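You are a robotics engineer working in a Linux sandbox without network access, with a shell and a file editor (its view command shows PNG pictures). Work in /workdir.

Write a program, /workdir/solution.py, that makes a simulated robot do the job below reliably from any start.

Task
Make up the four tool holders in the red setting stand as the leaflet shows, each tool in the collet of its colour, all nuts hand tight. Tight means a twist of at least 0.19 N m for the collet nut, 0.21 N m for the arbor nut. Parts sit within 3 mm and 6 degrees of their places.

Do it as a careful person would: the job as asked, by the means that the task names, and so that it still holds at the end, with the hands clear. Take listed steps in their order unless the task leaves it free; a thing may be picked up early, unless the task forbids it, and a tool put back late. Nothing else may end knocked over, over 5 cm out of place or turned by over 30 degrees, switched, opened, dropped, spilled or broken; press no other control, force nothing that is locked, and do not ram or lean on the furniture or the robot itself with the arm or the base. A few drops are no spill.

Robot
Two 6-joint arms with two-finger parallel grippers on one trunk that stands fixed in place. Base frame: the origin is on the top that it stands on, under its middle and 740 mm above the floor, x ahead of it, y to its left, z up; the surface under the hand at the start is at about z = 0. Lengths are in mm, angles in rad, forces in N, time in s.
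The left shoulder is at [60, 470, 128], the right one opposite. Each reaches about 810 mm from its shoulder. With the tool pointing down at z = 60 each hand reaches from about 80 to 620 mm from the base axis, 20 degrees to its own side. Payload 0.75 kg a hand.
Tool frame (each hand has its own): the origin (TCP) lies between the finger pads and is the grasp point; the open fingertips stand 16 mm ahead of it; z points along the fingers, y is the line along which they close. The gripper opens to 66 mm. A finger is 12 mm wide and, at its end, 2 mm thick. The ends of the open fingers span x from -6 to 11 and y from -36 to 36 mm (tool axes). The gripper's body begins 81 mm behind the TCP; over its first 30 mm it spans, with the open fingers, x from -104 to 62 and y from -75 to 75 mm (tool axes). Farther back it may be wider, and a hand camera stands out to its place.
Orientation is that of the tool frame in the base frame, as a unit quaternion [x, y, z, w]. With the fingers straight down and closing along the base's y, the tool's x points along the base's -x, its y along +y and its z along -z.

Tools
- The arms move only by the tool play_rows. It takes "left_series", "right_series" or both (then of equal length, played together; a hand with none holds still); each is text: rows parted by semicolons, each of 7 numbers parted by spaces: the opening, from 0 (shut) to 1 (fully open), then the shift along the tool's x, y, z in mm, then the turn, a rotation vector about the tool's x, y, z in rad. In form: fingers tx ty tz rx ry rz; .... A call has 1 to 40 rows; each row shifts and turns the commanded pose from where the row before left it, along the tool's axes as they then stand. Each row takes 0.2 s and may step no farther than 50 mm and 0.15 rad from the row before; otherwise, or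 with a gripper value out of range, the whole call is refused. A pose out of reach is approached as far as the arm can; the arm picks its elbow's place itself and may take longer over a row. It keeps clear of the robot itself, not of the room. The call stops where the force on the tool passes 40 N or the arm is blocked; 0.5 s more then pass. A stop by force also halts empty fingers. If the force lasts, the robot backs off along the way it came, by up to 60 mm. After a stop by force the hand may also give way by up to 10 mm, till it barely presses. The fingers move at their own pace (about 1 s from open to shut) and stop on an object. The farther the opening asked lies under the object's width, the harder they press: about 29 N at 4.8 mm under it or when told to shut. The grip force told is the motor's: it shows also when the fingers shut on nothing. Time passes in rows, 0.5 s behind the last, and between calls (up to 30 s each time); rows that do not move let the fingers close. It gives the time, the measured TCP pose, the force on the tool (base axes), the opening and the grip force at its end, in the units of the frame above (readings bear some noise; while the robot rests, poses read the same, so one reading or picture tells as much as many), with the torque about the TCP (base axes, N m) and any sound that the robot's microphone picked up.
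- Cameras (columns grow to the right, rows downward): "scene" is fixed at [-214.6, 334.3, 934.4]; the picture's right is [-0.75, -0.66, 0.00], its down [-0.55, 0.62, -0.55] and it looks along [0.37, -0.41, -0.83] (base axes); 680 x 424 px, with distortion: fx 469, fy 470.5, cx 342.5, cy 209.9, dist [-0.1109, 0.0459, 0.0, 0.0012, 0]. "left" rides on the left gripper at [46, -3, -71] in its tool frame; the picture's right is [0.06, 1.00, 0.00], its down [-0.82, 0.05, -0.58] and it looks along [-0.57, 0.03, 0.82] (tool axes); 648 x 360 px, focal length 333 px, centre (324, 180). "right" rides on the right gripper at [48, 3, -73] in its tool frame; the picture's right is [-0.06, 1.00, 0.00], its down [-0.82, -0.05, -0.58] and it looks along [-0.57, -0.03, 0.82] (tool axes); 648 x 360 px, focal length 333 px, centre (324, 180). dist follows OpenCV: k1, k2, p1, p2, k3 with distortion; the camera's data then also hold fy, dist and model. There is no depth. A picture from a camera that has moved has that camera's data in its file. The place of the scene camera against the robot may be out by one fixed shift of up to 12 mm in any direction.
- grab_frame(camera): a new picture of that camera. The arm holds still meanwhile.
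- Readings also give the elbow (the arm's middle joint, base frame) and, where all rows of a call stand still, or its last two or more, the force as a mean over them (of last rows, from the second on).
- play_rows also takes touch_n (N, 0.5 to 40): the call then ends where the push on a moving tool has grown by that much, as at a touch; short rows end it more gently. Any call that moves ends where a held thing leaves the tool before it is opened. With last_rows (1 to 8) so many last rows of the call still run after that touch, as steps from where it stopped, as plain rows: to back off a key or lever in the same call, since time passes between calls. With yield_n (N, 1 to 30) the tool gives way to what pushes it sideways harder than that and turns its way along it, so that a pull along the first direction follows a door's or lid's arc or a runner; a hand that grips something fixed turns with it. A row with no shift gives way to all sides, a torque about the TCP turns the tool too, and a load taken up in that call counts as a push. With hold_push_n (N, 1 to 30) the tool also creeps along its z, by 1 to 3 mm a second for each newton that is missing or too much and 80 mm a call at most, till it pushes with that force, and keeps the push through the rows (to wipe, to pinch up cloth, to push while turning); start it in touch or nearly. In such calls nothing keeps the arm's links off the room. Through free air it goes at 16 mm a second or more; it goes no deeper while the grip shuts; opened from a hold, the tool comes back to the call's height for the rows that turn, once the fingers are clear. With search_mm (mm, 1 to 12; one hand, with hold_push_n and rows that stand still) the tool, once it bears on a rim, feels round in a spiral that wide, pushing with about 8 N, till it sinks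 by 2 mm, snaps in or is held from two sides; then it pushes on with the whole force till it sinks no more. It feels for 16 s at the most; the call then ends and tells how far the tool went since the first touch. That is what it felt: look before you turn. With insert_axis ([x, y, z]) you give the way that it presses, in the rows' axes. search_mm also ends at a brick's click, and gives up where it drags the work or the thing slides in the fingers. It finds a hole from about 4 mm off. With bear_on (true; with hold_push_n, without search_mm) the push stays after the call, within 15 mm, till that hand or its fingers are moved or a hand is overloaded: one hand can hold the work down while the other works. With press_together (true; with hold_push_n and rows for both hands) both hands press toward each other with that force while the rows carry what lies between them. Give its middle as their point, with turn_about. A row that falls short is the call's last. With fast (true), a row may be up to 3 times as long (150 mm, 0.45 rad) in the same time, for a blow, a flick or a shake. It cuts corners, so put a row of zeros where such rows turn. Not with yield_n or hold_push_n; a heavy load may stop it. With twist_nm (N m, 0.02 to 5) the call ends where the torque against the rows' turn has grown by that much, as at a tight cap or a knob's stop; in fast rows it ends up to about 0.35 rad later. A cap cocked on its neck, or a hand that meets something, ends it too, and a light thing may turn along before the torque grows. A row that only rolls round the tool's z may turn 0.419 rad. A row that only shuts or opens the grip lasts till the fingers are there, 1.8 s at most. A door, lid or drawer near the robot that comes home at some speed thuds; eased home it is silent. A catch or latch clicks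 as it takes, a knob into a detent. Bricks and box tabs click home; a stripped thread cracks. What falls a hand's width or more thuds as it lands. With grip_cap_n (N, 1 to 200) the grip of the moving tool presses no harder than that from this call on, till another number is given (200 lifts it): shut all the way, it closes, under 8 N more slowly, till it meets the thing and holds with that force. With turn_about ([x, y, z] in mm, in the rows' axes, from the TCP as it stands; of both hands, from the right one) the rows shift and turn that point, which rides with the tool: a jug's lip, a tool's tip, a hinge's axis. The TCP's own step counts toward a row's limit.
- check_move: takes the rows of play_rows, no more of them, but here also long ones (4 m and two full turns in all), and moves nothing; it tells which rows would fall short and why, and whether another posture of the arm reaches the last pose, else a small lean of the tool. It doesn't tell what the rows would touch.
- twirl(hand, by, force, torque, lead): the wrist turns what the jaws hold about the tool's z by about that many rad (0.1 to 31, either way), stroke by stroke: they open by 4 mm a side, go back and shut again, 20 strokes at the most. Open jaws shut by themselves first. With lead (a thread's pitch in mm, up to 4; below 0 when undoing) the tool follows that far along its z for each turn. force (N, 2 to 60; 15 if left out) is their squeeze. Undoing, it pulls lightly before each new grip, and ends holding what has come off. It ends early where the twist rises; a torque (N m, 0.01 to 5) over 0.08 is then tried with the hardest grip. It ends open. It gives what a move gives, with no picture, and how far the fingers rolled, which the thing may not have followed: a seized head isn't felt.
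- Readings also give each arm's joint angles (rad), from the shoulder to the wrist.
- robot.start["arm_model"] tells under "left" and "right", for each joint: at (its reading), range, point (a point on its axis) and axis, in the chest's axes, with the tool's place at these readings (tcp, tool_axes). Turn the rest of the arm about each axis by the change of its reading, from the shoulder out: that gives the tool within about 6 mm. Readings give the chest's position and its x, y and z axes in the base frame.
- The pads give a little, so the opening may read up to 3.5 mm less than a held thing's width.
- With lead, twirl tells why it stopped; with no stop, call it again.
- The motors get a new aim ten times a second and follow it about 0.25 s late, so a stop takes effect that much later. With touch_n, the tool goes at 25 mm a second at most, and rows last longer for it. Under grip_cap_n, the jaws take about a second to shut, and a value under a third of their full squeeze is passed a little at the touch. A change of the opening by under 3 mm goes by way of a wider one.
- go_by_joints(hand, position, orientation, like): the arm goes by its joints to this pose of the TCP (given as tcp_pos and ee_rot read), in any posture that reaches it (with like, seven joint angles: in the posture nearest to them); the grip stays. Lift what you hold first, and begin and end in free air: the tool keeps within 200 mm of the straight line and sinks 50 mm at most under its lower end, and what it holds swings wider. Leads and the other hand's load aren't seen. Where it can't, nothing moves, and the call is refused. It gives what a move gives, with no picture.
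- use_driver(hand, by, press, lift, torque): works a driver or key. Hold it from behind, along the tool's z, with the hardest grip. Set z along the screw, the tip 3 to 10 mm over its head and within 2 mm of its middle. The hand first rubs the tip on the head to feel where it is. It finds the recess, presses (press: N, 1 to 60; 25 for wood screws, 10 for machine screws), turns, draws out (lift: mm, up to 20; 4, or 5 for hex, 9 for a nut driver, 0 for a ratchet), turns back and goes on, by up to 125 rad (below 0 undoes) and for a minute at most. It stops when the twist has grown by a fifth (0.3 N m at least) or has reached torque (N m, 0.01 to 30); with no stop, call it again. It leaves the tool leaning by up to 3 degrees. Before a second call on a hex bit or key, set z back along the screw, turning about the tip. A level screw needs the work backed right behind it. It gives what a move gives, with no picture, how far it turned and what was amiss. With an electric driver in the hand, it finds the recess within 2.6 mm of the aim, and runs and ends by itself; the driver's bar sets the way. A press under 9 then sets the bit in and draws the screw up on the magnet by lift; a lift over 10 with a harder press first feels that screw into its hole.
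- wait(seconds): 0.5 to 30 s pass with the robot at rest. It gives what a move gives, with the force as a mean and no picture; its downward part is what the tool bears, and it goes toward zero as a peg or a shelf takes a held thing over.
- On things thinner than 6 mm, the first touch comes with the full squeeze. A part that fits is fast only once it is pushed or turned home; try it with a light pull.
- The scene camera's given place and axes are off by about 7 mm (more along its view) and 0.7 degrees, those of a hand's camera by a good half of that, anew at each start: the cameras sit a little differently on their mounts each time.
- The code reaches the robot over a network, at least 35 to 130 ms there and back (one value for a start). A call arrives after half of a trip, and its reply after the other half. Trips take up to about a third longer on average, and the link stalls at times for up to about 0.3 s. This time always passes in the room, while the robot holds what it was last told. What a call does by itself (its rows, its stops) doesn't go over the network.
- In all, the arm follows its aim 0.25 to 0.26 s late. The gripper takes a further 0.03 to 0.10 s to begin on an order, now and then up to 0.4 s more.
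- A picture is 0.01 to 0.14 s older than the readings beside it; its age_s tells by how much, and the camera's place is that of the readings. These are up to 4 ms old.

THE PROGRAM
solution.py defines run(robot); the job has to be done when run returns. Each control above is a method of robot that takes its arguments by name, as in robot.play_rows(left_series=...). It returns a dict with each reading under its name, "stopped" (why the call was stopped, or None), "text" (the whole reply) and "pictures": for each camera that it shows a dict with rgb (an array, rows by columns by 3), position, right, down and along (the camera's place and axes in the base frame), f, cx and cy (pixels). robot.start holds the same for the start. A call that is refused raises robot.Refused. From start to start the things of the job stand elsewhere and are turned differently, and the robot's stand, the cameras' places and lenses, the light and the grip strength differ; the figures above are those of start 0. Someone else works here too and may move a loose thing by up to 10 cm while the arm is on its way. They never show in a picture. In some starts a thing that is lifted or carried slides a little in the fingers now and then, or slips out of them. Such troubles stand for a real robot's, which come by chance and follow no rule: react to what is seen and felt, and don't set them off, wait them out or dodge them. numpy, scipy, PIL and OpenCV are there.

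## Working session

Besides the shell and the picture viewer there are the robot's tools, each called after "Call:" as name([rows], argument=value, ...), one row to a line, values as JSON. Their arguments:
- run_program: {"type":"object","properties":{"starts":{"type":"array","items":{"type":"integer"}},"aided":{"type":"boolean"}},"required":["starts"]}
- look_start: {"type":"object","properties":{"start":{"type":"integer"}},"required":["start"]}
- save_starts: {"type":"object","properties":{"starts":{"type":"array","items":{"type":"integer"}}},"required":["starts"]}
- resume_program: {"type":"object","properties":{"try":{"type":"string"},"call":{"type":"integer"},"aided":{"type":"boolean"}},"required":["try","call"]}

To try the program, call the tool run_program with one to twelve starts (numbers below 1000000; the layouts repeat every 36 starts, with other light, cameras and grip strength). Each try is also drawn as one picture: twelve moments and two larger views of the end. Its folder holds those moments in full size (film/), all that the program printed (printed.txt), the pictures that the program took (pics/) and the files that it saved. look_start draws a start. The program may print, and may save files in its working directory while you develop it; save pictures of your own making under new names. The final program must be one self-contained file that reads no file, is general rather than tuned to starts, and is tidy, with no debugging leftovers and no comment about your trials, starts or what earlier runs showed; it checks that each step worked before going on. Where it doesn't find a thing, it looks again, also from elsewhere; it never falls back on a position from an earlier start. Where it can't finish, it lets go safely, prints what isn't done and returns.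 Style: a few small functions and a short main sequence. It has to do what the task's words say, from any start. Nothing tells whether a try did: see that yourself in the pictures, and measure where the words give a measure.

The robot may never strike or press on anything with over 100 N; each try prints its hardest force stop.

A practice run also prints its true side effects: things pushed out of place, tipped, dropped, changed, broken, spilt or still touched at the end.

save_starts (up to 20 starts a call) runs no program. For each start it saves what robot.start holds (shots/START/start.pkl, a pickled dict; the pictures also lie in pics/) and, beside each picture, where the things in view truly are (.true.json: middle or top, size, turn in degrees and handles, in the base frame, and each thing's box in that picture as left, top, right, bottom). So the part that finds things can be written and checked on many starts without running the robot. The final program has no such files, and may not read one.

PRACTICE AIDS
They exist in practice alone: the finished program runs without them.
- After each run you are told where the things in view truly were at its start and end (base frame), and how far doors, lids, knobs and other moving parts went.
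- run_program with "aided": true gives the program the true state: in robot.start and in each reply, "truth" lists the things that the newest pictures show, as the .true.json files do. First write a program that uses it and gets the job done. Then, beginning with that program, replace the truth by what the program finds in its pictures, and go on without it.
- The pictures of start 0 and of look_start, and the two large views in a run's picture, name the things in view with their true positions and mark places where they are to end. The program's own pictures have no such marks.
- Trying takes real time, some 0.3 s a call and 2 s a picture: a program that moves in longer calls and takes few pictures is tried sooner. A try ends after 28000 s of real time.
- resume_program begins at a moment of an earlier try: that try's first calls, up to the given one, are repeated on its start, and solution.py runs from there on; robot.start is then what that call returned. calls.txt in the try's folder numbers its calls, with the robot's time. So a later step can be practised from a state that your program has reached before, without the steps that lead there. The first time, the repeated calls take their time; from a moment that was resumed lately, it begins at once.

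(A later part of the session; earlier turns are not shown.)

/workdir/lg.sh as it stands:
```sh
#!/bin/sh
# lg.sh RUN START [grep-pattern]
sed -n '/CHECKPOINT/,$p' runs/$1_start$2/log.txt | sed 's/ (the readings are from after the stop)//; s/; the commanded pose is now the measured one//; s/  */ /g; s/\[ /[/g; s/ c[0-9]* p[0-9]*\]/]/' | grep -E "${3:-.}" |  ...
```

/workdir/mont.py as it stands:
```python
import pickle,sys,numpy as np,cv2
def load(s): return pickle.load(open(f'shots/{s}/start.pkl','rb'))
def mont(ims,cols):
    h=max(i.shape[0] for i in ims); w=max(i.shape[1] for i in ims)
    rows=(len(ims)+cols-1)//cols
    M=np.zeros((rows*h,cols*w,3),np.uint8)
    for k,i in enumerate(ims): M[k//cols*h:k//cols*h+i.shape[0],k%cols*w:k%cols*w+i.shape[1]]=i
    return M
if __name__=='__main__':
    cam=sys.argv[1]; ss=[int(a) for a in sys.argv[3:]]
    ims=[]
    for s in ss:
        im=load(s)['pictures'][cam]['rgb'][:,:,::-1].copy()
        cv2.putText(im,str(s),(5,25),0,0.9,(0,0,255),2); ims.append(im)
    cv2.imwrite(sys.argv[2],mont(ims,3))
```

```bash
cd /workdir && cat src/h_parts.py src/i_plan.py
```

```text
# ---------------------------------------------------------------- finding the parts

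# Slopes at which parts are sought, for small parts and for holders: as laid out, as fallen, and in any way.
LAID_OUT, FALLEN, ANY_WAY = ([90], [0]), ([90, 0, -90], [0, 14, -14]), (span(-90, 90, 30), span(-90, 90, 15))
# Pixels within which edges are sought, step by step.
FAR_WINDOWS, NEAR_WINDOWS, FINE_WINDOWS = (5, 3.5, 2.5, 2), (10, 7, 5, 3, 2), (4, 3, 2, 2)


def rough_match(view, image, kind, points, axes):
    """How well a view's image of grain and mark fits parts with their marks at the points and with these axes."""
    toward = unit(view.eye - points)
    aspect = np.round(np.arccos(np.clip((toward * axes).sum(1), -1, 1)) / np.pi * (len(kind.signs) - 1)).astype(int)
    side = unit(np.cross(axes, toward))
    frames = (np.stack([np.cross(side, axes), side, axes], 1) @ view.pose[:3, :3]).astype(np.float32)
    origins = ((points - view.eye) @ view.pose[:3, :3])[:, None].astype(np.float32)
    seen = np.concatenate([kind.edge_points[aspect], kind.face_points[aspect]], 1) @ frames + origins
    flat = seen[..., :2] / np.maximum(seen[..., 2:], 5)
    values = sample(image, flat * view.arm.lens.focal + view.arm.lens.centre.astype(np.float32))
    tangents = kind.tangents[aspect] @ frames
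    count = tangents.shape[1]
    u, v = np.moveaxis(tangents[..., :2] - flat[:, :count] * tangents[..., 2:], -1, 0)
    edges = (((v * v - u * u) * values[:, :count, 0] - 2 * u * v * values[:, :count, 1]) / (u * u + v * v + 0.01)).mean(1)
    return edges + 0.4 * (values[:, count:, 2] * kind.signs[aspect]).sum(1)


def attitudes(kind, slopes):
    """Ways in which a part may rest: the axes for each slope (degrees), with the height of the mark over the support."""
    for slope in np.radians([slope for slope in slopes[kind.name in HOLDERS] if slope >= 0 or kind.name not in EITHER_WAY_UP]):
        headings = circle(int(44.5 * np.cos(slope)) + 1)
        axes = np.c_[np.cos(slope) * np.cos(headings), np.cos(slope) * np.sin(headings), np.sin(slope) + 0 * headings]
        yield axes, np.max((kind.solid.start - [0, kind.mark_height]) @ [np.cos(slope), -np.sin(slope)])


def view_worth(view, heights, points):
    """How good a view is for each point: near, from above and unhidden."""
    offset = view.eye - points
    worth = np.minimum(offset[:, Z] / length(offset), 0.85) ** 2 / np.maximum(length(offset), 150) * (offset[:, Z] > 0.4 * length(offset))
    worth *= view.shows(view.project(points[:, None] + 14 * grid([-1, 1], [-1, 1], [0]))).all(1)
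    worth[worth > 0] *= ~heights.hides(view.eye, points[worth > 0] + 12 * UP)
    return worth


def likely_points(cell, views, marks, height, spreading, near):
    """Points at a height over the table or the board near which the views show a mark; near a point also over the stand."""
    points = []
    for support in (0, BOARD_TOP) if near is None else (0, POT.bottom, BOARD_TOP, POT.top):
        mark, weight = consensus(views, marks, height + support)
        likely = cv2.dilate(mark * (weight > 0.01), np.ones((2 * int(spreading / PLAN_CELL) + 1,) * 2)) > 0.3
        likely[1::2], likely[:, 1::2] = False, False
        level = plan_points(likely, height + support)
        points.append(level[cell.on_board(level) == (support > 0)] if near is None else level[length((level - near)[:, :2]) < 50])
    return np.vstack(points)


def scored(views, images, kind, heights, points, axes):
    """For each point of a kind's mark a row: how well the best of the axes fits, the point and that axis."""
    points = points[(heights.top(points) < points[:, Z]) & (np.abs(points[:, :2] - TABLE_MIDDLE) < TABLE_REACH).all(1)]
    worth = np.array([view_worth(view, heights, points) for view in views])
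    worth *= worth >= np.sort(worth, axis=0)[-min(4, len(views))]
    scores = np.zeros((len(points), len(axes)))
    for view, image, own in zip(views, images, worth / (worth.sum(0) + 1e-3)):
        shown = np.flatnonzero(own)
        for part in np.array_split(shown, len(shown) * len(axes) // 4000 + 1) if len(shown) else []:
            score = rough_match(view, image, kind, np.repeat(points[part], len(axes), 0), np.tile(axes, (len(part), 1)))
            scores[part] += own[part, None] * score.reshape(len(part), -1)
    return np.c_[scores.max(1), points, axes[scores.argmax(1)]]


def guesses(cell, views, kind, heights, slopes, near):
    """Yields poses that may be those of a kind's parts, the likeliest first."""
    images, options = [np.dstack([view.grain, view.softened(view.mask(kind.mark))]) for view in views], []
    for axes, height in attitudes(kind, slopes):
        spreading = 0.7 * kind.solid.radius * (abs(axes[0, Z]) > 0.6)
        points = likely_points(cell, views, [image[..., 2] for image in images], height, spreading, near)
        options.append(scored(views, images, kind, heights, points, axes))
    for berth in cell.berths(kind.name):
        points = berth + grid(span(-6, 6, 2), span(-6, 6, 2), [kind.mark_height])
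        options.append(scored(views, images, kind, heights, points, UP[None]))
    options = np.vstack(options)
    while np.any(options[:, 0] > 0.1):
        _, point, axis = np.split(options[options[:, 0].argmax()], [1, 4])
        yield pointing(point, axis) @ shift(-kind.mark_height * UP)
        options = options[(length(options[:, 1:4] - point) > 15) | (options[:, 4:] @ axis < 0.9)]


def colour_fit(views, thing, others):
    """How well the views show the thing's materials where they should be (0 to 1)."""
    fits, materials = [np.zeros(0)], [np.zeros(0)]
    for view in views:
        pixels = view.project(thing.skin()[::len(thing.solid.skin) // 700 + 1])
        pixels = pixels[view.shows(pixels)]
        _, which, _, material = first_hits([thing] + others, view.eye, view.rays(pixels))
        telling = (which == 0) & (material > NAMES.index("steel"))
        if telling.any():
            fits.append(likeness(view.hsv(sample(view.rgb, pixels[telling][None]))[0], material[telling]))
            materials.append(material[telling])
    fits, materials = np.concatenate(fits), np.concatenate(materials)
    share = 85 if thing.name in CUTTERS else 45
    return min([np.percentile(fits[materials == material], share) for material in np.unique(materials)], default=0.5)


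def agreement(views, thing, others, motions=np.eye(4)[None]):
    """How well the grain of the views follows the thing's edges (up to 1), after each of some small motions."""
    votes = [np.zeros((len(motions), 1))]
    for view in views:
        points, across, _ = (found[::2] for found in visible_edges(view, [thing], others))
        if len(points):
            (u, v), grain = unit(across).T, sample(view.grain, view.project(carried(motions, points)))
            votes.append((u * u - v * v) * grain[..., 0] + 2 * u * v * grain[..., 1])
    return np.hstack(votes).mean(1)


def nudged(views, thing, others):
    """A lying thing, shifted and turned a little so that its outline, not the gleams on it, will be fitted."""
    steps = grid(span(-9, 9, 1.5), span(-9, 9, 1.5), [0], span(-0.125, 0.125, 0.025))
    motions = shift(thing.centre + steps[:, :3]) @ spin(Z, steps[:, 3]) @ shift(-thing.centre)
    return thing.at(motions[np.argmax(agreement(views, thing, others, motions) - 0.003 * length(steps * [1, 1, 1, 50]))] @ thing.pose)


def fitted(views, thing, others, doubt, windows):
    """The thing moved onto its edges, and how well it then matches the views (0 to 1)."""
    if abs(thing.axis[Z]) < 0.95:
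        thing, windows = nudged(views, thing, others), FINE_WINDOWS
    middle = thing.pose @ shift(thing.solid.middle * UP)
    pose, _, share = fit_edges(views, [thing], others, middle, doubt, windows)
    thing = thing.at(pose @ shift(-thing.solid.middle * UP))
    dbg("   fit", thing.name, "share %.2f colour %.2f grain %.2f" % (share, colour_fit(views, thing, others), agreement(views, thing, others)[0])) if share > 0.3 else 0
    return thing, share * min(1.0, colour_fit(views, thing, others) / 0.7) * np.clip(agreement(views, thing, others)[0] / 0.27, 0, 1)


def resting_doubt(thing):
    """How far off a first guess at a resting thing may be."""
    if abs(thing.axis[Z]) > 0.995:
        return doubt_of(0.05 if thing.name in CUTTERS else 0.01, [4, 4, 1])
    return doubt_of([0.1, 0.1, 0.01], [3, 4, 4])


def best_views(views, heights, thing, count=3):
    worth = np.array([view_worth(view, heights, thing.centre[None])[0] for view in views])
    return [views[k] for k in np.argsort(-worth)[:count] if worth[k] > 0]


def candidates(cell, views, kind, slopes, near=None):
    """What may be parts of a kind in the views, apart from the known things: pairs of thing and match."""
    heights, taken, found = cell.heights(), cell.around(), []
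    for pose in guesses(cell, views, kind, heights, slopes, near):
        thing = Thing(kind.name, kind.solid, pose)
        if not overlap(thing, taken):
            found.append(fitted(best_views(views, heights, thing), thing, taken, resting_doubt(thing), FAR_WINDOWS))
            taken += [found[-1][0]] if found[-1][1] > 0.5 and near is None else []
        if len(found) > (9 if kind.name in HOLDERS or near is not None else kind.count + 2):
            break
    return sorted(found, key=lambda entry: -entry[1])


def recognise(cell, views, names, slopes, near=None):
    """Adds the missing parts of these kinds that the views show to the known things."""
    found = [entry for name in names if cell.missing(name) for entry in candidates(cell, views, KINDS[name], slopes, near)]
    for thing, match in sorted(found, key=lambda entry: -entry[1]):
        if match > 0.33 and cell.missing(thing.name) and not overlap(thing, cell.around()):
            cell.things.append(thing)
            dbg("found", thing.name, "%.2f" % match, thing.centre, thing.axis)


def survey(cell, views):
    """Looks over the table and notes the fixtures and the parts on it."""
    heights = cell.heights()
    worth = (heights.top(TABLE_POINTS) < TABLE_POINTS[:, Z]).astype(float)
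    for view in views:
        view.update()
        worth[well_seen(view.arm, (view.reading + view.arm.offsets)[None], TABLE_POINTS)[0] & ~heights.hides(view.eye, TABLE_POINTS)] *= 0.15
    for arm in cell.arms[::-1]:
        views += sweep(cell, arm, TABLE_POINTS, worth, 14)
    note_fixtures(cell, views)
    recognise(cell, views, KINDS, LAID_OUT)


def note_fixtures(cell, views):
    leaflet, cell.board, rack = find_leaflet(views), find_board(views), find_rack(views)
    if leaflet is None or cell.board is None:
        raise Trouble("the leaflet or the board is not to be seen")
    cell.slabs = [leaflet, slab(cell.board, -BOARD_SIZE / 2, BOARD_SIZE / 2, BOARD_TOP), slab(cell.stand, (-54, -180), (39, 180), POT.bottom)]
    cell.sockets = [Thing("socket", socket(6), cell.board @ shift(point)) for point in TOOL_HOLES]
    if rack is not None:
        cell.slabs.append(slab(rack, (-81, -81), (81, 81), RACK_POT.bottom))
        cell.rack_pots = [Thing("rack", RACK_POT, rack @ shift(point * RACK_PITCH)) for point in grid([-0.5, 0.5], [-0.5, 0.5], [0])]
    cell.surveyed = True


def forget_gone(cell, views):
    """Forgets the loose parts that near views should show but do not. Cutters show too faintly for that."""
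    for thing in cell.loose(set(KINDS) - set(CUTTERS)):
        near = [view for view in views if length(view.eye - thing.centre) < 330]
        near = best_views(near, cell.heights([thing]), thing) if near else []
        if near and fitted(near, thing, cell.around([thing]), resting_doubt(thing), NEAR_WINDOWS)[1] < 0.1:
            dbg("gone", thing.name, thing.centre)
            cell.forget(thing, thing.centre)


def follow_up(cell, views, name, least, tried):
    """Takes a closer look at what resembles a missing part in the views, unless it was tried before."""
    forget_gone(cell, views[-3:])
    for thing, match in candidates(cell, views, KINDS[name], FALLEN)[:4]:
        mark = place(thing.pose) + KINDS[name].mark_height * thing.axis
        if cell.missing(name) and match >= least and all(length((mark - point)[:2]) > 30 for point in tried):
            dbg("follow up", name, "%.2f" % match, mark)
            tried.append(mark)
            with suppress(Trouble):
                close = [look_at(cell, cell.arms, thing, 0.8)]
                close.append(look_at(cell, cell.arms, thing, 1.0, close))
                forget_gone(cell, close)
                recognise(cell, close, HOLDERS if name in HOLDERS else [name], ANY_WAY, mark)


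def search(cell, name, earlier):
    """Seeks the missing parts of a kind: by earlier views, around the place where one was last, then all over the table."""
    tried, last = [], cell.last_seen.get(name, place(cell.stand))
    if earlier:
        follow_up(cell, earlier, name, 0.1, tried)
    for radius in (130, 280, 1500):
        points, views = TABLE_POINTS[length((TABLE_POINTS - last)[:, :2]) < radius], []
        worth = (cell.heights().top(points) < points[:, Z] + 30).astype(float)
        for arm in sorted(cell.arms, key=lambda arm: length(place(arm.base) - last)):
            for view in sweep(cell, arm, points, worth, 0.08 * len(points) ** 0.7, 400) if cell.missing(name) else ():
                views.append(view)
                follow_up(cell, [view], name, 0.25, tried)
                if not cell.missing(name):
                    return
        if views and cell.missing(name):
            follow_up(cell, views, name, 0.05, tried)


def seek_missing(cell, needed=None, earlier=()):
    """Searches once for each kind of part that is missing, and up to three times for the one that is needed now."""
    for name in list(KINDS) * 2:
        while cell.missing(name) and cell.searches[name] < (3 if name == needed and not cell.loose([name]) else 1):
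            cell.searches[name] += 1
            dbg("SEARCH", name)
            search(cell, name, earlier)


# ---------------------------------------------------------------- planning a move

class Grip:
    """A way to hold a part: at a height of its axis, with the tool tilted from that axis and drawn back by some depth."""

    def __init__(self, height, width, tilt, depth, cost):
        self.height, self.width, self.tilt, self.cost = height, width, tilt, cost
        self.in_hand = shift([1.2, 0, depth]) @ spin(Y, np.pi + tilt) @ shift(-height * UP)


def grips(height, width, tilts, depths=(0,), cost=0.0):
    """Grips with the tool tilted either way; those with the camera beneath the hand see less and cost more."""
    return [Grip(height, width, np.radians(side * tilt), depth, cost + min(tilt, 90) / 30 + depth / 4 + 3 * (30 < side * tilt < 90))
            for tilt in tilts for side in ((1, -1) if tilt else (1,)) for depth in depths]


SLIGHT, STEEP, ACROSS = (0, 12, 24), (40, 50, 60, 70, 80, 90), (60, 75, 90, 105, 120, 135)
SLANT, OVER = (35, 45, 55), (125, 135, 145)   # these set a fallen part upright, a quarter turn at a time
HOLDER_GRIPS = (grips(10, 45, STEEP, (0, 8)) + grips(10, 45, (105, 120, 135), (0, 8))
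                + grips(-16, 28, ACROSS, (0, 8), 4) + grips(-34, 23, ACROSS, (0, 8), 8))
COLLET_GRIPS = (grips(31, 25, SLIGHT + (36, 48)) + grips(26, 25, (45, 60, 75, 90), (8,), 2)
                + grips(26, 25, (35, 45), (11,), 3) + grips(16, 23, (105,) + OVER, (11,), 4))


def cutter_grips(height, width):
    """Grips on a standing cutter, and those with the very fingertips for one that lies."""
    return (grips(height, width, SLIGHT + (36, 48, 60)) + grips(62, width, (75, 90), (17.5 - width / 2,))
            + grips(62, width, (60, 105), (20 - width / 2,), 2))


GRIPS = {
    "chuck": grips(44, 32, SLIGHT) + HOLDER_GRIPS + grips(36, 32, ACROSS, (0, 8), 4),
    "arbor": grips(31.5, 35, SLIGHT, (11,), -2.5) + HOLDER_GRIPS + grips(48, 16, ACROSS, (0, 8), 8),
    **dict.fromkeys(COLLETS, COLLET_GRIPS),
    "drill": cutter_grips(74, 8), "reamer": cutter_grips(76, 10), "end mill": cutter_grips(68, 12),
    "collet nut": grips(20, 42, SLIGHT) + grips(14, 42, SLANT, (8,), 4) + grips(8, 42, OVER, (8,), 4),
    "spacer": grips(19, 30, SLIGHT) + grips(11, 30, SLANT, (10,), 4),
    "brush": grips(19, 55, SLIGHT) + grips(10, 55, SLANT, (11,), 4),
    "washer": grips(18.5, 36, SLIGHT) + grips(7.5, 36, SLANT, (14,), 4),
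    "arbor nut": grips(20, 30, SLIGHT) + grips(10, 30, SLANT, (11,), 4),
}


class Place:
    """A pose at which a part is taken or let go, with what it goes into or onto there and the room around."""

    def __init__(self, cell, thing, pose, least_rise):
        there = thing.at(pose)
        self.pose, self.name, self.foot = pose, thing.name, there.foot
        self.column = cell.column(place(pose), [thing]) if pose[Z, Z] > 0.95 else []
        self.mouth = max([other.top() - there.underside() for other in self.column], default=0.0)
        self.rise = max(least_rise, self.mouth + 12 + KEY_HEIGHT * (thing.name in HOLDERS))
        self.heights = cell.heights([thing, *self.column], floor=1 + cell.support(there.centre))


class Stance:
    """How an arm stands to take or give a part: the tool there and above, the opening, and a cost for the risk."""

    def __init__(self, arm, grip, tool, hover, opening, cost):
        self.arm, self.grip, self.tool, self.hover, self.opening, self.cost = arm, grip, tool, hover, opening, cost

    def move_by(self, motion):
        self.tool, self.hover = motion @ self.tool, motion @ self.hover

    def raised(self, height):
        """The tool on its way down from above, when it is still so high."""
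        share = min(1.0, height / (self.hover[Z, 3] - self.tool[Z, 3]))
        return self.tool @ from_twist(share * to_twist(inverse(self.tool) @ self.hover))


def hovers(arm, tools, where, margin):
    """Tool poses above the given ones and their joints. Where the arm's reach ends, they lean a little about the part's foot."""
    poses = shift(where.rise * UP) @ tools
    joints = arm.solve(poses, margin)
    across = np.cross(unit((where.foot - place(arm.base)) * [1, 1, 0]), UP)
    for lean in (0.1, 0.2) if where.name not in CUTTERS else ():
        short = np.isnan(joints[:, 0])
        poses[short] = from_twist(np.r_[lean * across, where.foot + where.rise * UP]) @ shift(-where.foot) @ tools[short]
        joints[short] = arm.solve(poses[short], margin)
    return poses, joints


def stance(arm, grip, where, in_hand=None, prefer=lambda joints: 0.1 * np.abs(joints[:, 5])):
    """The best way round a part's axis to hold it at a place, or None."""
    tools = where.pose @ spin(Z, circle(48)) @ inverse(grip.in_hand if in_hand is None else in_hand)
    margin = 0.1 if in_hand is None else 0.03
    joints = arm.solve(tools, margin)
    reached = ~np.isnan(joints[:, 0]) & (np.abs(tools[:, Z, Y]) < 0.45) & (tools[:, Z, Z] < 0.1)
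    if not reached.any():
        return None
    tools, joints = tools[reached], joints[reached]
    above, above_joints = hovers(arm, tools, where, 0.7 * margin)
    cost = grip.cost + 6 * np.abs(tools[:, Z, Y]) + 0.3 * np.abs(joints[:, 3]) + prefer(joints) + 10 * length(above[:, :3, Z] - tools[:, :3, Z])
    cost += WEIGHTS.get(where.name, 0.5) * np.maximum(length((place(tools) - place(arm.base))[:, :2]) - 540, 0) / 90
    cost += arm.shunned(joints) + arm.shunned(np.nan_to_num(above_joints)) + np.interp(foot_gap(arm, tools), [-8, 0, 8, 20], [99, 8, 2, 0])
    cost += np.where(np.abs(above_joints - joints).max(1) < 0.8, 0, 99)
    cost += np.interp(where.heights.clearance(body_points(arm, joints)), [0, 2.5, 5, 10, 15, 25], [99, 9, 4, 1.5, 0.5, 0])
    openings = np.minimum(grip.width + np.array([16, 7]), OPEN)
    kept = [where.heights.clearance(carried(tools, finger_points(opening))) for opening in openings]
    costs = cost + np.interp(kept, [-2.5, 0, 2.5, 5, 10], [99, 7, 3, 1, 0]) + [[0], [1.5]]
    wide, best = np.unravel_index(costs.argmin(), costs.shape)
    return Stance(arm, grip, tools[best], above[best], openings[wide], costs.min()) if costs.min() < 99 else None


def stances(where, ways):
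    """The stances at a place for ways of holding, these being pairs of arm and grip."""
    return {way: found for way in ways if (found := stance(*way, where))}


def cheapest(first, second):
    """The cost and the way of holding that serve two places best."""
    return min([(first[way].cost + second[way].cost, way) for way in first if way in second], key=lambda entry: entry[0], default=(np.inf, None))


def table_spots(cell, thing, count):
    """Roomy spots on the table that lie well apart, those between the arms first."""
    spots = grid(span(120, 420, 10), span(-560, 560, 10), [0])
    heights = cell.heights([thing])
    room = cv2.distanceTransform((heights.layers[..., 0] < 1).astype(np.uint8), cv2.DIST_L2, 3)[heights.cells(spots)] * heights.CELL
    needed = 70 if thing.name in HOLDERS + CUTTERS else thing.solid.radius + 22
    farthest = np.max([length(spots - place(arm.base)) for arm in cell.arms], axis=0)
    worth, chosen = np.where(room > 0.7 * needed, 6 * np.minimum(room, needed + 10) - farthest, -np.inf), []
    while len(chosen) < count and np.isfinite(worth.max()):
        chosen.append(spots[worth.argmax()])
        worth[length(spots - chosen[-1]) < needed] = -np.inf
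    return chosen


def resting_poses(cell, thing):
    """Poses in which a part can wait for another grip or for the other arm."""
    spots = table_spots(cell, thing, 5)
    if thing.name in CUTTERS:
        holes = [other for other in cell.things if other.fitted and other.name in COLLETS] + cell.sockets
        poses = [hole.pose for hole in holes
                 if hole.solid.start[0, 0] > thing.solid.radius and not any(part.name in CUTTERS for part in cell.column(hole.centre))]
    elif thing.name in HOLDERS:
        poses = [pot.pose @ shift(LET_GO[thing.name] * UP) for pot in cell.pots if cell.column(pot.centre) == [pot]]
    else:
        poses = list(map(shift, spots))
    if thing.name in HOLDERS or thing.pose is not None and thing.axis[Z] < 0.7:
        for spot in spots[:4]:
            poses += list(shift(spot + thing.solid.radius * UP) @ spin(Z, circle(8)) @ spin(Y, np.pi / 2) @ shift(-thing.solid.middle * UP))
    return poses


def plan_move(cell, thing, pot):
    """The next move of a part toward its pot: the cost of the whole way, the stance to take it, and where it goes."""
    ways = [(arm, grip) for arm in cell.arms for grip in GRIPS[thing.name]]
    goal = Place(cell, thing, pot.pose @ shift(LET_GO[thing.name] * UP), 25)
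    takes = stances(Place(cell, thing, thing.pose, 55), ways)
    gives = stances(goal, [way for way in ways if fit_for_pot(thing, way[1])])
    cost, way = cheapest(takes, gives)
    best = cost, takes.get(way), goal
    if cost > 12 and takes:
        likely = [way for found in (takes, gives) for arm in cell.arms
                  for way in sorted([way for way in found if way[0] is arm], key=lambda way: found[way].cost)[:6]]
        for pose in resting_poses(cell, thing):
            rest = Place(cell, thing, pose, 45)
            if rest.column or rest.heights.clearance(thing.at(pose).skin()[None] + 2 * UP)[0] >= 10:
                there = stances(rest, dict.fromkeys(likely))
                cost, way = cheapest(takes, {way: there[way] for way in there if fit_for_pot(thing, way[1]) or not rest.column})
                cost += 3 + min(cheapest(there, gives)[0], 60 - 20 * pose[Z, Z])
                best = min(best, (cost, takes.get(way), rest), key=lambda plan: plan[0])
    return best


def fit_for_pot(thing, grip):
    """Whether a grip leaves free the end of the part that goes in first."""
    return grip.height > 0 and (grip.tilt == 0 or thing.name not in NUTS)
```

```bash
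cd /workdir && cat show.py t41.py t56.py off.py; cat src/c_vision.py
```

```text
import sys,glob,cv2
from mont import mont
d=glob.glob('runs/%s'%sys.argv[1])[0]; idx=[]
for a in sys.argv[2:]:
    idx+=list(range(int(a.split('-')[0]),int(a.split('-')[1])+1)) if '-' in a else [int(a)]
ims=[]
for i in idx:
    im=cv2.imread(d+'/v/%03d.png'%i); cv2.putText(im,str(i),(5,25),0,0.8,(0,0,255),2); ims.append(im)
cv2.imwrite('tmp/a.png',mont(ims,3 if len(ims)>4 else min(2,len(ims))))
from off import *
import lib,sys
lib.dbg=print; lib.trn=lambda t:None
run=sys.argv[1]; cell,views=open_run(run); ims=[]
for n in map(int,sys.argv[2:]):
    v=views[n]; a=v.arm; a.set_errors(v.info['errors']); v.update(); name,ih=v.info['held']
    a.held=Thing(name,KINDS[name].solid,None); a.in_hand=ih; a.reading=v.reading; a.holds=lambda:True; a.look=lambda:v; a.gap=v.gap
    t=time.time()
    try: look_at_load(a)
    except Trouble as e: print(e)
    T=min([t for t in v.info['truth'] if name.split()[-1] in t['name']],key=lambda t:length(t['centre']-a.load.centre)); print('  true',T['centre'],T['tilt'],'%.1fs'%(time.time()-t))
    ims.append(draw(v,[a.load]))
ims+=[0*ims[0]]*(len(ims)%2)
cv2.imwrite('tmp/a.png',np.vstack([np.hstack(ims[i:i+2]) for i in range(0,len(ims),2)]))
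from off import *
import lib,sys
lib.dbg=lambda *a:None; lib.trn=lambda t:None
ims=[]
for spec in sys.argv[1:]:
    run,n=spec.split(':'); n=int(n); cell,views=open_run(run)
    v=views[n]; a=v.arm; a.set_errors(v.info['errors']); v.update(); name,ih=v.info['held']
    a.held=Thing(name,KINDS[name].solid,None); a.in_hand=ih; a.reading=v.reading; a.holds=lambda:True; a.look=lambda:v; a.gap=v.gap
    t0=a.load; look_at_load(a); t1=a.load
    k=4; c=v.project(place(t0.pose)+35*t0.axis); c=np.clip(c,[0,60],[648,300]); M=np.array([[k,0,200-k*c[0]],[0,k,420-k*c[1]]]); im=cv2.warpAffine(v.rgb[...,::-1].copy(),M,(400,840),flags=cv2.INTER_CUBIC)
    for t,col in((t0,(0,0,255)),(t1,(0,255,0))):
        for u in v.project(visible_edges(v,[t],[])[0]): cv2.circle(im,tuple(map(int,M@np.r_[u,1])),1,col,-1)
    ims.append(im)
cv2.imwrite('tmp/a.png',np.hstack(ims))
import pickle,glob,re,os,time
from lib import *
from mont import load,mont
from truths import truth
np.set_printoptions(suppress=True,precision=2,linewidth=200)
def open_run(run):
    s=int(run.split('start')[1]); d='runs/'+run
    class R: start=load(s%36)
    cell=Cell(R); err,st,sg,greys=pickle.load(open(d+'/cal.pkl','rb')); views=[]; cell.set_stand(st)
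    arms={a.side:a for a in cell.arms}
    P=[pickle.load(open(f,'rb')) for f in sorted(glob.glob(d+'/v/*.pkl'))]
    for p in P: a=arms[p['side']]; a.built_mount,a.built_shoulder=p['built_mount'],p['shoulder']
    for a,e,g in zip(cell.arms,err,greys): a.set_errors(e); a.lens.grey=g
    cell.sightings=[(arms[x[0]],)+tuple(x[1:]) for x in sg]
    for i,p in enumerate(P):
        v=View(arms[p['side']],cv2.imread(d+'/v/%03d.png'%i)[...,::-1].copy(),p['reading'],p['gap']); v.n=i; v.info=p; views.append(v)
    return cell,views
NM={'collet chuck':'chuck','brush arbor':'arbor','spacer sleeve':'spacer','deburring brush':'brush','brush washer':'washer'}
def true_thing(t):
    so=KINDS[NM.get(t['name'],t['name'])].solid; a,b=np.radians([t['yaw'],t['tilt']]); ax=np.array([np.cos(a)*np.sin(b),np.sin(a)*np.sin(b),np.cos(b)])
    return Thing(NM.get(t['name'],t['name']),so,pointing(np.array(t['centre'])-so.middle*ax,ax))
def true_things(s): return [true_thing(t) for t in truth(s) if NM.get(t['name'],t['name']) in KINDS]
def draw(view,things,others=(),im=None,col=(0,255,0)):
    im=view.rgb[...,::-1].copy() if im is None else im
    for t in things:
        p,_,_=visible_edges(view,[t],[o for o in others if o is not t])
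        for u in view.project(p): im[int(round(u[1])),int(round(u[0]))]=col
    return im
def crop(view,im,thing,size=200,R=None):
    c=view.project(thing.centre); r=(R or thing.solid.bound*1.25)*332.6/length(thing.centre-view.eye); k=size/2/r
    return cv2.warpAffine(im,np.array([[k,0,size/2-k*c[0]],[0,k,size/2-k*c[1]]]),(size,size),flags=cv2.INTER_CUBIC)
# ---------------------------------------------------------------- pictures

WIDTH, HEIGHT = 648, 360
# Outline of a finger as its camera sees it: tool x, y beyond half the opening, z.
FINGER_OUTLINE = np.array([[18.5, 27.8, -40], [8.2, 0.3, 16], [-1.5, -0.3, 16], [-21.2, 4.4, -50]])


# Plans of the table have rows along x and columns along y.
PLAN_CORNER, PLAN_SHAPE, PLAN_CELL = np.array([-120.0, -860.0]), (440, 820), 2.0


def plan_cells(points):
    index = np.clip(np.round((points[..., :2] - PLAN_CORNER) / PLAN_CELL), 0, np.array(PLAN_SHAPE) - 1).astype(int)
    return index[..., 0], index[..., 1]


def plan_points(marked, height):
    """The marked cells of a plan as points on a level."""
    cells = np.argwhere(marked)
    return np.c_[cells * PLAN_CELL + PLAN_CORNER, np.full(len(cells), height)]


def likeness(hsv, material):
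    """How well colours fit materials (by number), from 0 to 1."""
    hue, tolerance, pale, rich, dim, bright = np.moveaxis(LOOKS[material], -1, 0)
    h, s, v = np.moveaxis(hsv, -1, 0)
    margin = np.minimum((tolerance - np.abs((h - hue + 180) % 360 - 180)) / 8, np.minimum(s - pale, rich - s) / 0.2)
    return np.clip(0.5 + np.minimum(margin, np.minimum(v - dim, bright - v) / 0.2), 0, 1)


def sample(image, pixels):
    """Values of a picture between its pixels; these come as a table of rows and columns."""
    return cv2.remap(image, pixels.astype(np.float32), None, cv2.INTER_LINEAR, borderMode=cv2.BORDER_REPLICATE)


class View:
    """A hand camera's picture. Its pose follows the arm's calibration."""

    def __init__(self, arm, rgb, reading, gap):
        self.arm, self.rgb, self.reading, self.gap = arm, rgb, reading, gap
        self.update()

    def update(self):
        self.tool = self.arm.tool_at(self.reading + self.arm.offsets)
        self.pose = self.tool @ self.arm.mount
        self.eye = place(self.pose)
        self.free = self.arm.lens.between_fingers(self.arm.mount, self.gap)

    def project(self, points):
        return self.arm.lens.project((points - self.eye) @ self.pose[:3, :3])

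    def rays(self, pixels):
        return self.arm.lens.rays(pixels) @ self.pose[:3, :3].T

    def on_level(self, pixels, height):
        rays = self.rays(pixels)
        return self.eye + rays * ((height - self.eye[Z]) / np.minimum(rays[..., 2:], -0.01))

    def shows(self, pixels):
        return lookup(self.free, pixels)

    def hsv(self, colours):
        return cv2.cvtColor((colours / self.arm.lens.grey).astype(np.float32), cv2.COLOR_RGB2HSV)

    def mask(self, material):
        return likeness(self.hsv(self.rgb), NAMES.index(material))

    @cached_property
    def grain(self):
        """For each pixel the direction across the edges near it, as a doubled angle."""
        image = np.sqrt(cv2.GaussianBlur(self.rgb, (0, 0), 0.7) / self.arm.lens.grey).astype(np.float32)
        dx, dy = cv2.Sobel(image, -1, 1, 0, scale=1 / 8), cv2.Sobel(image, -1, 0, 1, scale=1 / 8)
        energy = (dx * dx + dy * dy).sum(2, keepdims=True) + 0.03 ** 2
        return self.softened(np.dstack([(dx * dx - dy * dy).sum(2), 2 * (dx * dy).sum(2)]) / energy)

    def softened(self, image):
        return np.atleast_3d(cv2.GaussianBlur(image.astype(np.float32), (0, 0), 1.2)) * self.free[..., None]

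    def plan(self, image, height):
        """A picture of this view, laid onto a level; zero where it is not seen or too far off."""
        lens = self.arm.lens
        level = np.array([[0, PLAN_CELL, PLAN_CORNER[X]], [PLAN_CELL, 0, PLAN_CORNER[Y]], [0, 0, height], [0, 0, 1]])
        onto = np.array([[lens.focal, 0, lens.centre[0]], [0, lens.focal, lens.centre[1]], [0, 0, 1]]) @ inverse(self.pose)[:3] @ level
        plan = cv2.warpPerspective(image.astype(np.float32), onto, PLAN_SHAPE[::-1], flags=cv2.INTER_LINEAR | cv2.WARP_INVERSE_MAP)
        rows, columns = np.ogrid[:PLAN_SHAPE[0], :PLAN_SHAPE[1]]
        below = (self.eye[:2] - PLAN_CORNER) / PLAN_CELL
        near = (rows - below[X]) ** 2 + (columns - below[Y]) ** 2 < (1.6 * (self.eye[Z] - height) / PLAN_CELL) ** 2
        return plan * (near & (onto[2, 0] * columns + onto[2, 1] * rows + onto[2, 2] > 0))


def lookup(mask, pixels):
    """A picture mask at pixels; those outside take the values of its border."""
    column, row = np.moveaxis(np.clip(np.round(pixels), 0, [WIDTH - 1, HEIGHT - 1]).astype(int), -1, 0)
    return mask[row, column]


class Lens:
    def __init__(self, picture):
        self.focal = picture["f"]
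        self.centre = np.array([picture["cx"], picture["cy"]]) - 0.5
        self.grey = np.full(3, 170.0)

    def project(self, points):
        depth = points[..., 2:]
        return np.where(depth > 5, points[..., :2] / np.maximum(depth, 5) * self.focal + self.centre, -1e4)

    def rays(self, pixels):
        flat = (pixels - self.centre) / self.focal
        return unit(np.concatenate([flat, np.ones_like(flat[..., :1])], -1))

    def finger_corners(self, mount, gap, side):
        return self.project(carried(inverse(mount), (FINGER_OUTLINE + [0, gap / 2, 0]) * [1, side, 1]))

    def between_fingers(self, mount, gap):
        """The part of the picture that the fingers leave free."""
        free = np.zeros((HEIGHT, WIDTH), np.uint8)
        free[3:-3, 3:-3] = 1
        for side in (-1, 1):
            outer, upper, lower, inner = self.finger_corners(mount, gap, side)
            wedge = np.array([upper + 900 * unit(outer - upper), upper, lower, lower + 900 * unit(inner - lower)], np.int32)
            cv2.fillPoly(free, [wedge], 0)
            cv2.polylines(free, [wedge], True, 0, 9)
        return free.astype(bool)

    def balance(self, views):
        """Takes the table's grey as the measure of colour and brightness."""
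        colours = np.vstack([view.rgb[::4, ::4][view.free[::4, ::4]] for view in views]).astype(float)
        plain = colours[(np.ptp(colours, axis=1) < 0.25 * colours.max(1)) & (colours.max(1) > 70)]
        self.grey = np.median(plain, axis=0)


def visible_edges(view, things, others):
    """Edge points of the things in a view, a step across each (a pixel, or more from close by) and the materials on either side."""
    points, tangents, stretches, owners = [], [], [], []
    for number, thing in enumerate(things):
        eye = carried(inverse(thing.pose), view.eye[None])[0]
        p, t, s = thing.solid.edges(eye, 4 * max(110, length(thing.centre - view.eye)) / view.arm.lens.focal)
        points.append(carried(thing.pose, p))
        tangents.append(t @ thing.pose[:3, :3].T)
        stretches.append(s)
        owners.append(np.full(len(p), number))
    points, tangents, stretches, owners = map(np.concatenate, (points, tangents, stretches, owners))
    pixels = view.project(points)
    across = unit(view.project(points + 0.1 * tangents) - pixels)[:, ::-1] * [1, -1]
    across *= np.maximum(1, 110 / length(points - view.eye))[:, None]
    shown = view.shows(pixels)
    points, stretches, owners, pixels, across = (a[shown] for a in (points, stretches, owners, pixels, across))
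    beside = pixels + np.array([-2.2, -0.3, 0.3, 2.2])[:, None, None] * across
    _, which, stretch, material = (a.reshape(4, -1) for a in first_hits(things + others, view.eye, view.rays(beside).reshape(-1, 3)))
    face = which * 100 + stretch
    borders = ((which[1:3] == owners) & (stretch[1:3, :, None] == stretches).any(2)).any(0) & (face[1] != face[2])
    outline = (which[1] != which[2]) | (material[1] != material[2])
    wide = (face[0] == face[1]) & (face[2] == face[3])
    keep = borders & (wide | outline & (material[0] == material[1]) & (material[2] == material[3]))
    return points[keep], across[keep], material[[0, 3]].T[keep]


def find_edges(view, pixels, across, materials, window):
    """Seeks the picture's edge across each expected one: how far off it lies (pixels) and how sure it is (0 to 1)."""
    steps = np.arange(-window - 2.5, window + 2.6, 0.5)
    line = pixels[:, None] + steps[:, None] * across[:, None]
    along = across[:, None, ::-1] * [1, -1]
    colours = sum(sample(view.rgb, line + k * along).astype(np.float32) for k in (-1, 0, 1)) / 3
    slope = length(colours[:, 2:] - colours[:, :-2]) / view.arm.lens.grey.mean()
    before, peak, after = slope[:, 2:-4], slope[:, 3:-3], slope[:, 4:-2]
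    hsv = view.hsv(colours)
    first, second = likeness(hsv, materials[:, :1]), likeness(hsv, materials[:, 1:])
    distinct = (materials > NAMES.index("steel")) & (materials[:, :1] != materials[:, 1:])
    sure = peak ** 2 / (peak ** 2 + 0.08 ** 2) * (peak >= before) * (peak >= after) * view.shows(line[:, 4:-4])
    sure *= first[:, :-8] * second[:, 8:] * (1 - 0.7 * distinct[:, :1] * first[:, 8:]) * (1 - 0.7 * distinct[:, 1:] * second[:, :-8])
    best = np.arange(len(pixels)), (sure * peak ** 0.3 * np.exp(-0.5 * (steps[4:-4] / window) ** 2)).argmax(1)
    fine = 0.25 * (after - before)[best] / np.maximum(2 * peak - before - after, 1e-6)[best]
    return steps[4:-4][best[1]] + np.clip(fine, -0.25, 0.25), sure[best]


def edge_equations(view, pose, points, across):
    """Pixel positions of points fixed to a pose, and how these move across their edges with the pose's twist."""
    seen = carried(inverse(view.pose) @ pose, points)
    pixels = view.arm.lens.project(seen)
    pull = np.c_[across, -(across * seen[:, :2]).sum(1) / seen[:, 2]] * view.arm.lens.focal / seen[:, 2:]
    pull = pull @ view.pose[:3, :3].T @ pose[:3, :3]
    return pixels, np.c_[np.cross(points, pull), pull]


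def fit_edges(views, things, others, pose, doubt, windows):
    """Moves things, as one body with the given pose, onto their edges in the views.

    The doubt is the covariance of the pose's twist. Returns the new pose, the information that the pictures give
    on it and the share of the expected edges that was found.
    """
    guess, prior = pose, np.linalg.inv(doubt)
    information, share = np.zeros((6, 6)), 0.0
    for window in windows:
        moved = [thing.at(pose @ inverse(guess) @ thing.pose) for thing in things]
        found = []
        for view in views:
            points, across, materials = visible_edges(view, moved, others)
            if len(points):
                pixels = view.project(points)
                off, sure = find_edges(view, pixels, across, materials, window)
                found.append((view, carried(inverse(pose), points), across / length(across)[:, None] ** 2, pixels + off[:, None] * across, sure))
        if sum(len(entry[1]) for entry in found) < 10:
            return guess, np.zeros((6, 6)), 0.0
        for step in range(4):
            misses, slopes = [], []
            for view, points, across, goal, _ in found:
                pixels, slope = edge_equations(view, pose, points, across)
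                misses.append(((goal - pixels) * across).sum(1))
                slopes.append(slope)
            miss, slope, sure = np.concatenate(misses), np.vstack(slopes), np.concatenate([entry[4] for entry in found])
            scale = max(0.5, window / (1 + 1.5 * step))
            weight = sure / (1 + (miss / scale) ** 2) ** 2 / (1 + scale) ** 2
            information = slope.T @ (slope * weight[:, None])
            pull = slope.T @ (weight * miss) - prior @ to_twist(inverse(guess) @ pose)
            pose = pose @ from_twist(np.linalg.solve(information + prior, pull))
        share = np.mean(sure * (np.abs(miss) < 1.2))
    return pose, information, share


def doubt_of(turn, move):
    """Covariance of a twist from the standard errors of its turn and its shift."""
    return np.diag(np.r_[np.broadcast_to(turn, 3), np.broadcast_to(move, 3)].astype(float) ** 2)
```

```bash
cd /workdir && python show.py 026_start18 116 117 118 119; ./lg.sh 026 9 "." 200 | grep -v "   fit" | grep -B22 -A12 "TROUBLE the reamer cannot"
```

```text
[928.6] fit drill share 0.54 colour 1.00 grain 0.39
[928.6] fit drill share 0.47 colour 0.99 grain 0.39
[928.6] look drill pic [145] match 0.66 [0.66 0.33 -3.41] at [288.86 257.61 114.59] [0.01 0. 1. ]
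[928.6] TRUE drill [295.0, 257.0, 166.0] yaw -30.0 tilt 0 [118.0, 213.0]
[928.6] SEAT drill [0.38 0.18 -3.41] tilt 0.4
[928.6] DONE drill 0
[934.7] fit reamer share 0.73 colour 1.00 grain 0.58
[934.7] look reamer pic [146] match 0.73 [-0.51 -2.43 -0.34] at [400.36 -148.91 7.56] [0. 0. 1.]
[934.7] TRUE reamer [406.0, -148.0, 58.0] yaw -87.0 tilt 0 [8.0, 108.0]
[934.7] PLAN reamer cost 4.6 take 1.9 from [400.5 -148.72 57.56] to [288.73 172.43 118. ] [0. 0. 1.]
[939.3] fit reamer share 0.58 colour 1.00 grain 0.46
[939.3] look reamer pic [146, 147] match 0.58 [1.59 1.46 -0.57] at [402.76 -146.58 7. ] [-0.01 -0.01 1. ]
[940.5] settle 1 [0.21 1.41 -2.54]
[942.0] settle 1 [-0.29 0.52 -2.07]
[943.2] gripped reamer right h 76 tilt -48 gap 7.3
[945.1] load reamer pic 148 share 0.46 gap 7.4 [0.09 0.05 0.1 0.45 -0.11 0.6 ]
[945.1] believed [401.11 -149.27 112.3 ] tilt 0.5
[945.1] TRUE reamer [407.0, -150.0, 113.0] yaw -81.0 tilt 1 [63.0, 163.0]
[959.2] wider 0.34 -> 0.74
[959.2] load reamer pic 149 share 0.74 gap 7.3 [0.59 27.68 0.39 5.14 -0.03 -0.8 ]
[959.2] believed [295.48 186.1 219.7 ] tilt 28.0
[959.2] TRUE reamer [294.0, 174.0, 214.0] yaw 174.0 tilt 2 [164.0, 265.0]
[959.2] TROUBLE the reamer cannot be given as it is held
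[970.1] load reamer pic 150 share 0.69 gap 7.2 [0.02 0.02 0.01 0.04 -0.02 -0.17]
[970.1] believed [400.79 -147.14 98.23] tilt 0.9
[970.1] TRUE reamer [415.0, -135.0, 99.0] yaw -12.0 tilt 25 [51.0, 147.0]
[970.1] target share 0.02 [0.04 -0.03 -0. ]
[973.1] settle 3 [-0.15 0.47 1.32]
[974.4] slid to 11 [0.94 1.45 13.59]
[975.7] slid to 4 [4.09 0.31 5.55]
[976.8] slid to 0 [3.82 0.02 3.41]
[976.8] put at [3.81 -0.24 3.41]
[976.8] TRUE reamer [420.0, -135.0, 63.0] yaw -13.0 tilt 27 [16.0, 111.0]
[978.7] let go [3.12 0.21 3.91]
[987.3] look reamer pic [151] match 0.00 [1. -2.35 -0.22] at [403.13 -148.57 7.79] [0.01 -0.01 1. ]
```

View /workdir/tmp/a.png

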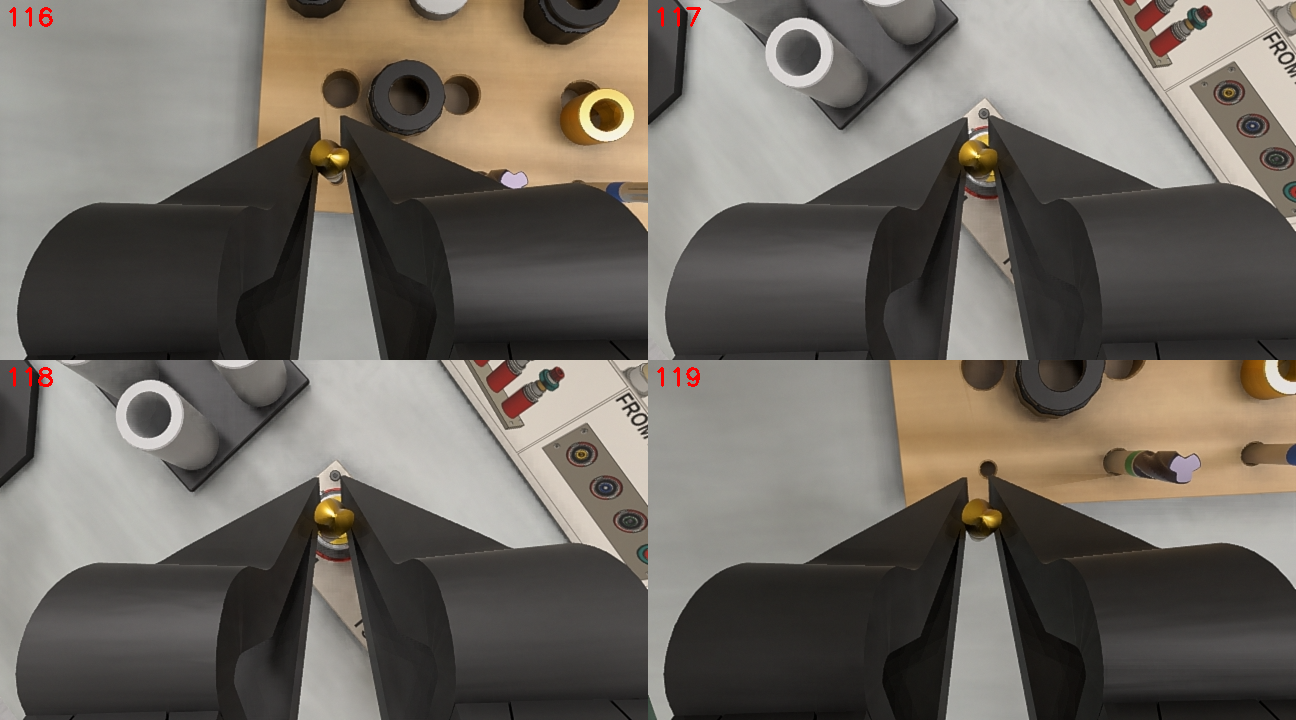

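```bash
cd /workdir; for f in runs/02[0-6]_start*/log.txt; do grep -h -A3 "wider" $f | grep -v "^--" | paste - - - - | grep -v -E "load (chuck|arbor)" | sed 's/  */ /g; s/\[ /[/g; s/\[[0-9. ]* c[0-9]* p[0-9]*\]//g' | awk -v f=$(echo $f | cut -d/ -f2) '{print f, $0}' | cut -c1-230; done | awk '{ if ($5-$3>0.2) print }' | head -40
```

```text
026_start18  wider 0.00 -> 0.58	 load drill pic 116 share 0.58 gap 6.1 [-1.24 1.21 -0.86 6.19 0.06 6.21]	 believed [427.94 -432.86 111.67] tilt 2.1	 TRUE drill [434.0, -433.0, 114.0] yaw -89.0 tilt 0 [66.0, 161.0]
026_start18  wider 0.31 -> 0.72	 load drill pic 118 share 0.72 gap 6.4 [-0.15 14.72 -0.06 0. -0. 6.07]	 believed [304.72 115.51 207.69] tilt 15.1	 TRUE drill [290.0, 103.0, 212.0] yaw 130.0 tilt 3 [165.0, 260.0]
026_start18  wider 0.16 -> 0.72	 load drill pic 119 share 0.72 gap 6.4 [-1.73 3.84 -0.33 -5.16 0.02 0.66]	 believed [438.93 -432.45 98.25] tilt 4.6	 TRUE drill [450.0, -434.0, 109.0] yaw -102.0 tilt 16 [62.0, 155.0]
026_start18  wider 0.40 -> 0.69	 load reamer pic 133 share 0.69 gap 8.7 [0.77 8.92 0.18 9.43 -0.09 1.1 ]	 believed [435.81 -286.91 118.07] tilt 170.8	 TRUE reamer [433.0, -287.0, 114.0] yaw -90.0 tilt 0 [64.0, 164.0]
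026_start19  wider 0.07 -> 0.73	 load drill pic 151 share 0.73 gap 6.1 [-0.07 -0.61 -0.07 1.49 -0.02 6.6 ]	 believed [422.6 -436.64 106.05] tilt 2.6	 TRUE drill [425.0, -435.0, 111.0] yaw -84.0 tilt 1 [64.0, 159.0]
026_start9  wider 0.34 -> 0.74	 load reamer pic 149 share 0.74 gap 7.3 [0.59 27.68 0.39 5.14 -0.03 -0.8 ]	 believed [295.48 186.1 219.7 ] tilt 28.0	 TRUE reamer [294.0, 174.0, 214.0] yaw 174.0 tilt 2 [164.0, 265.0]
```

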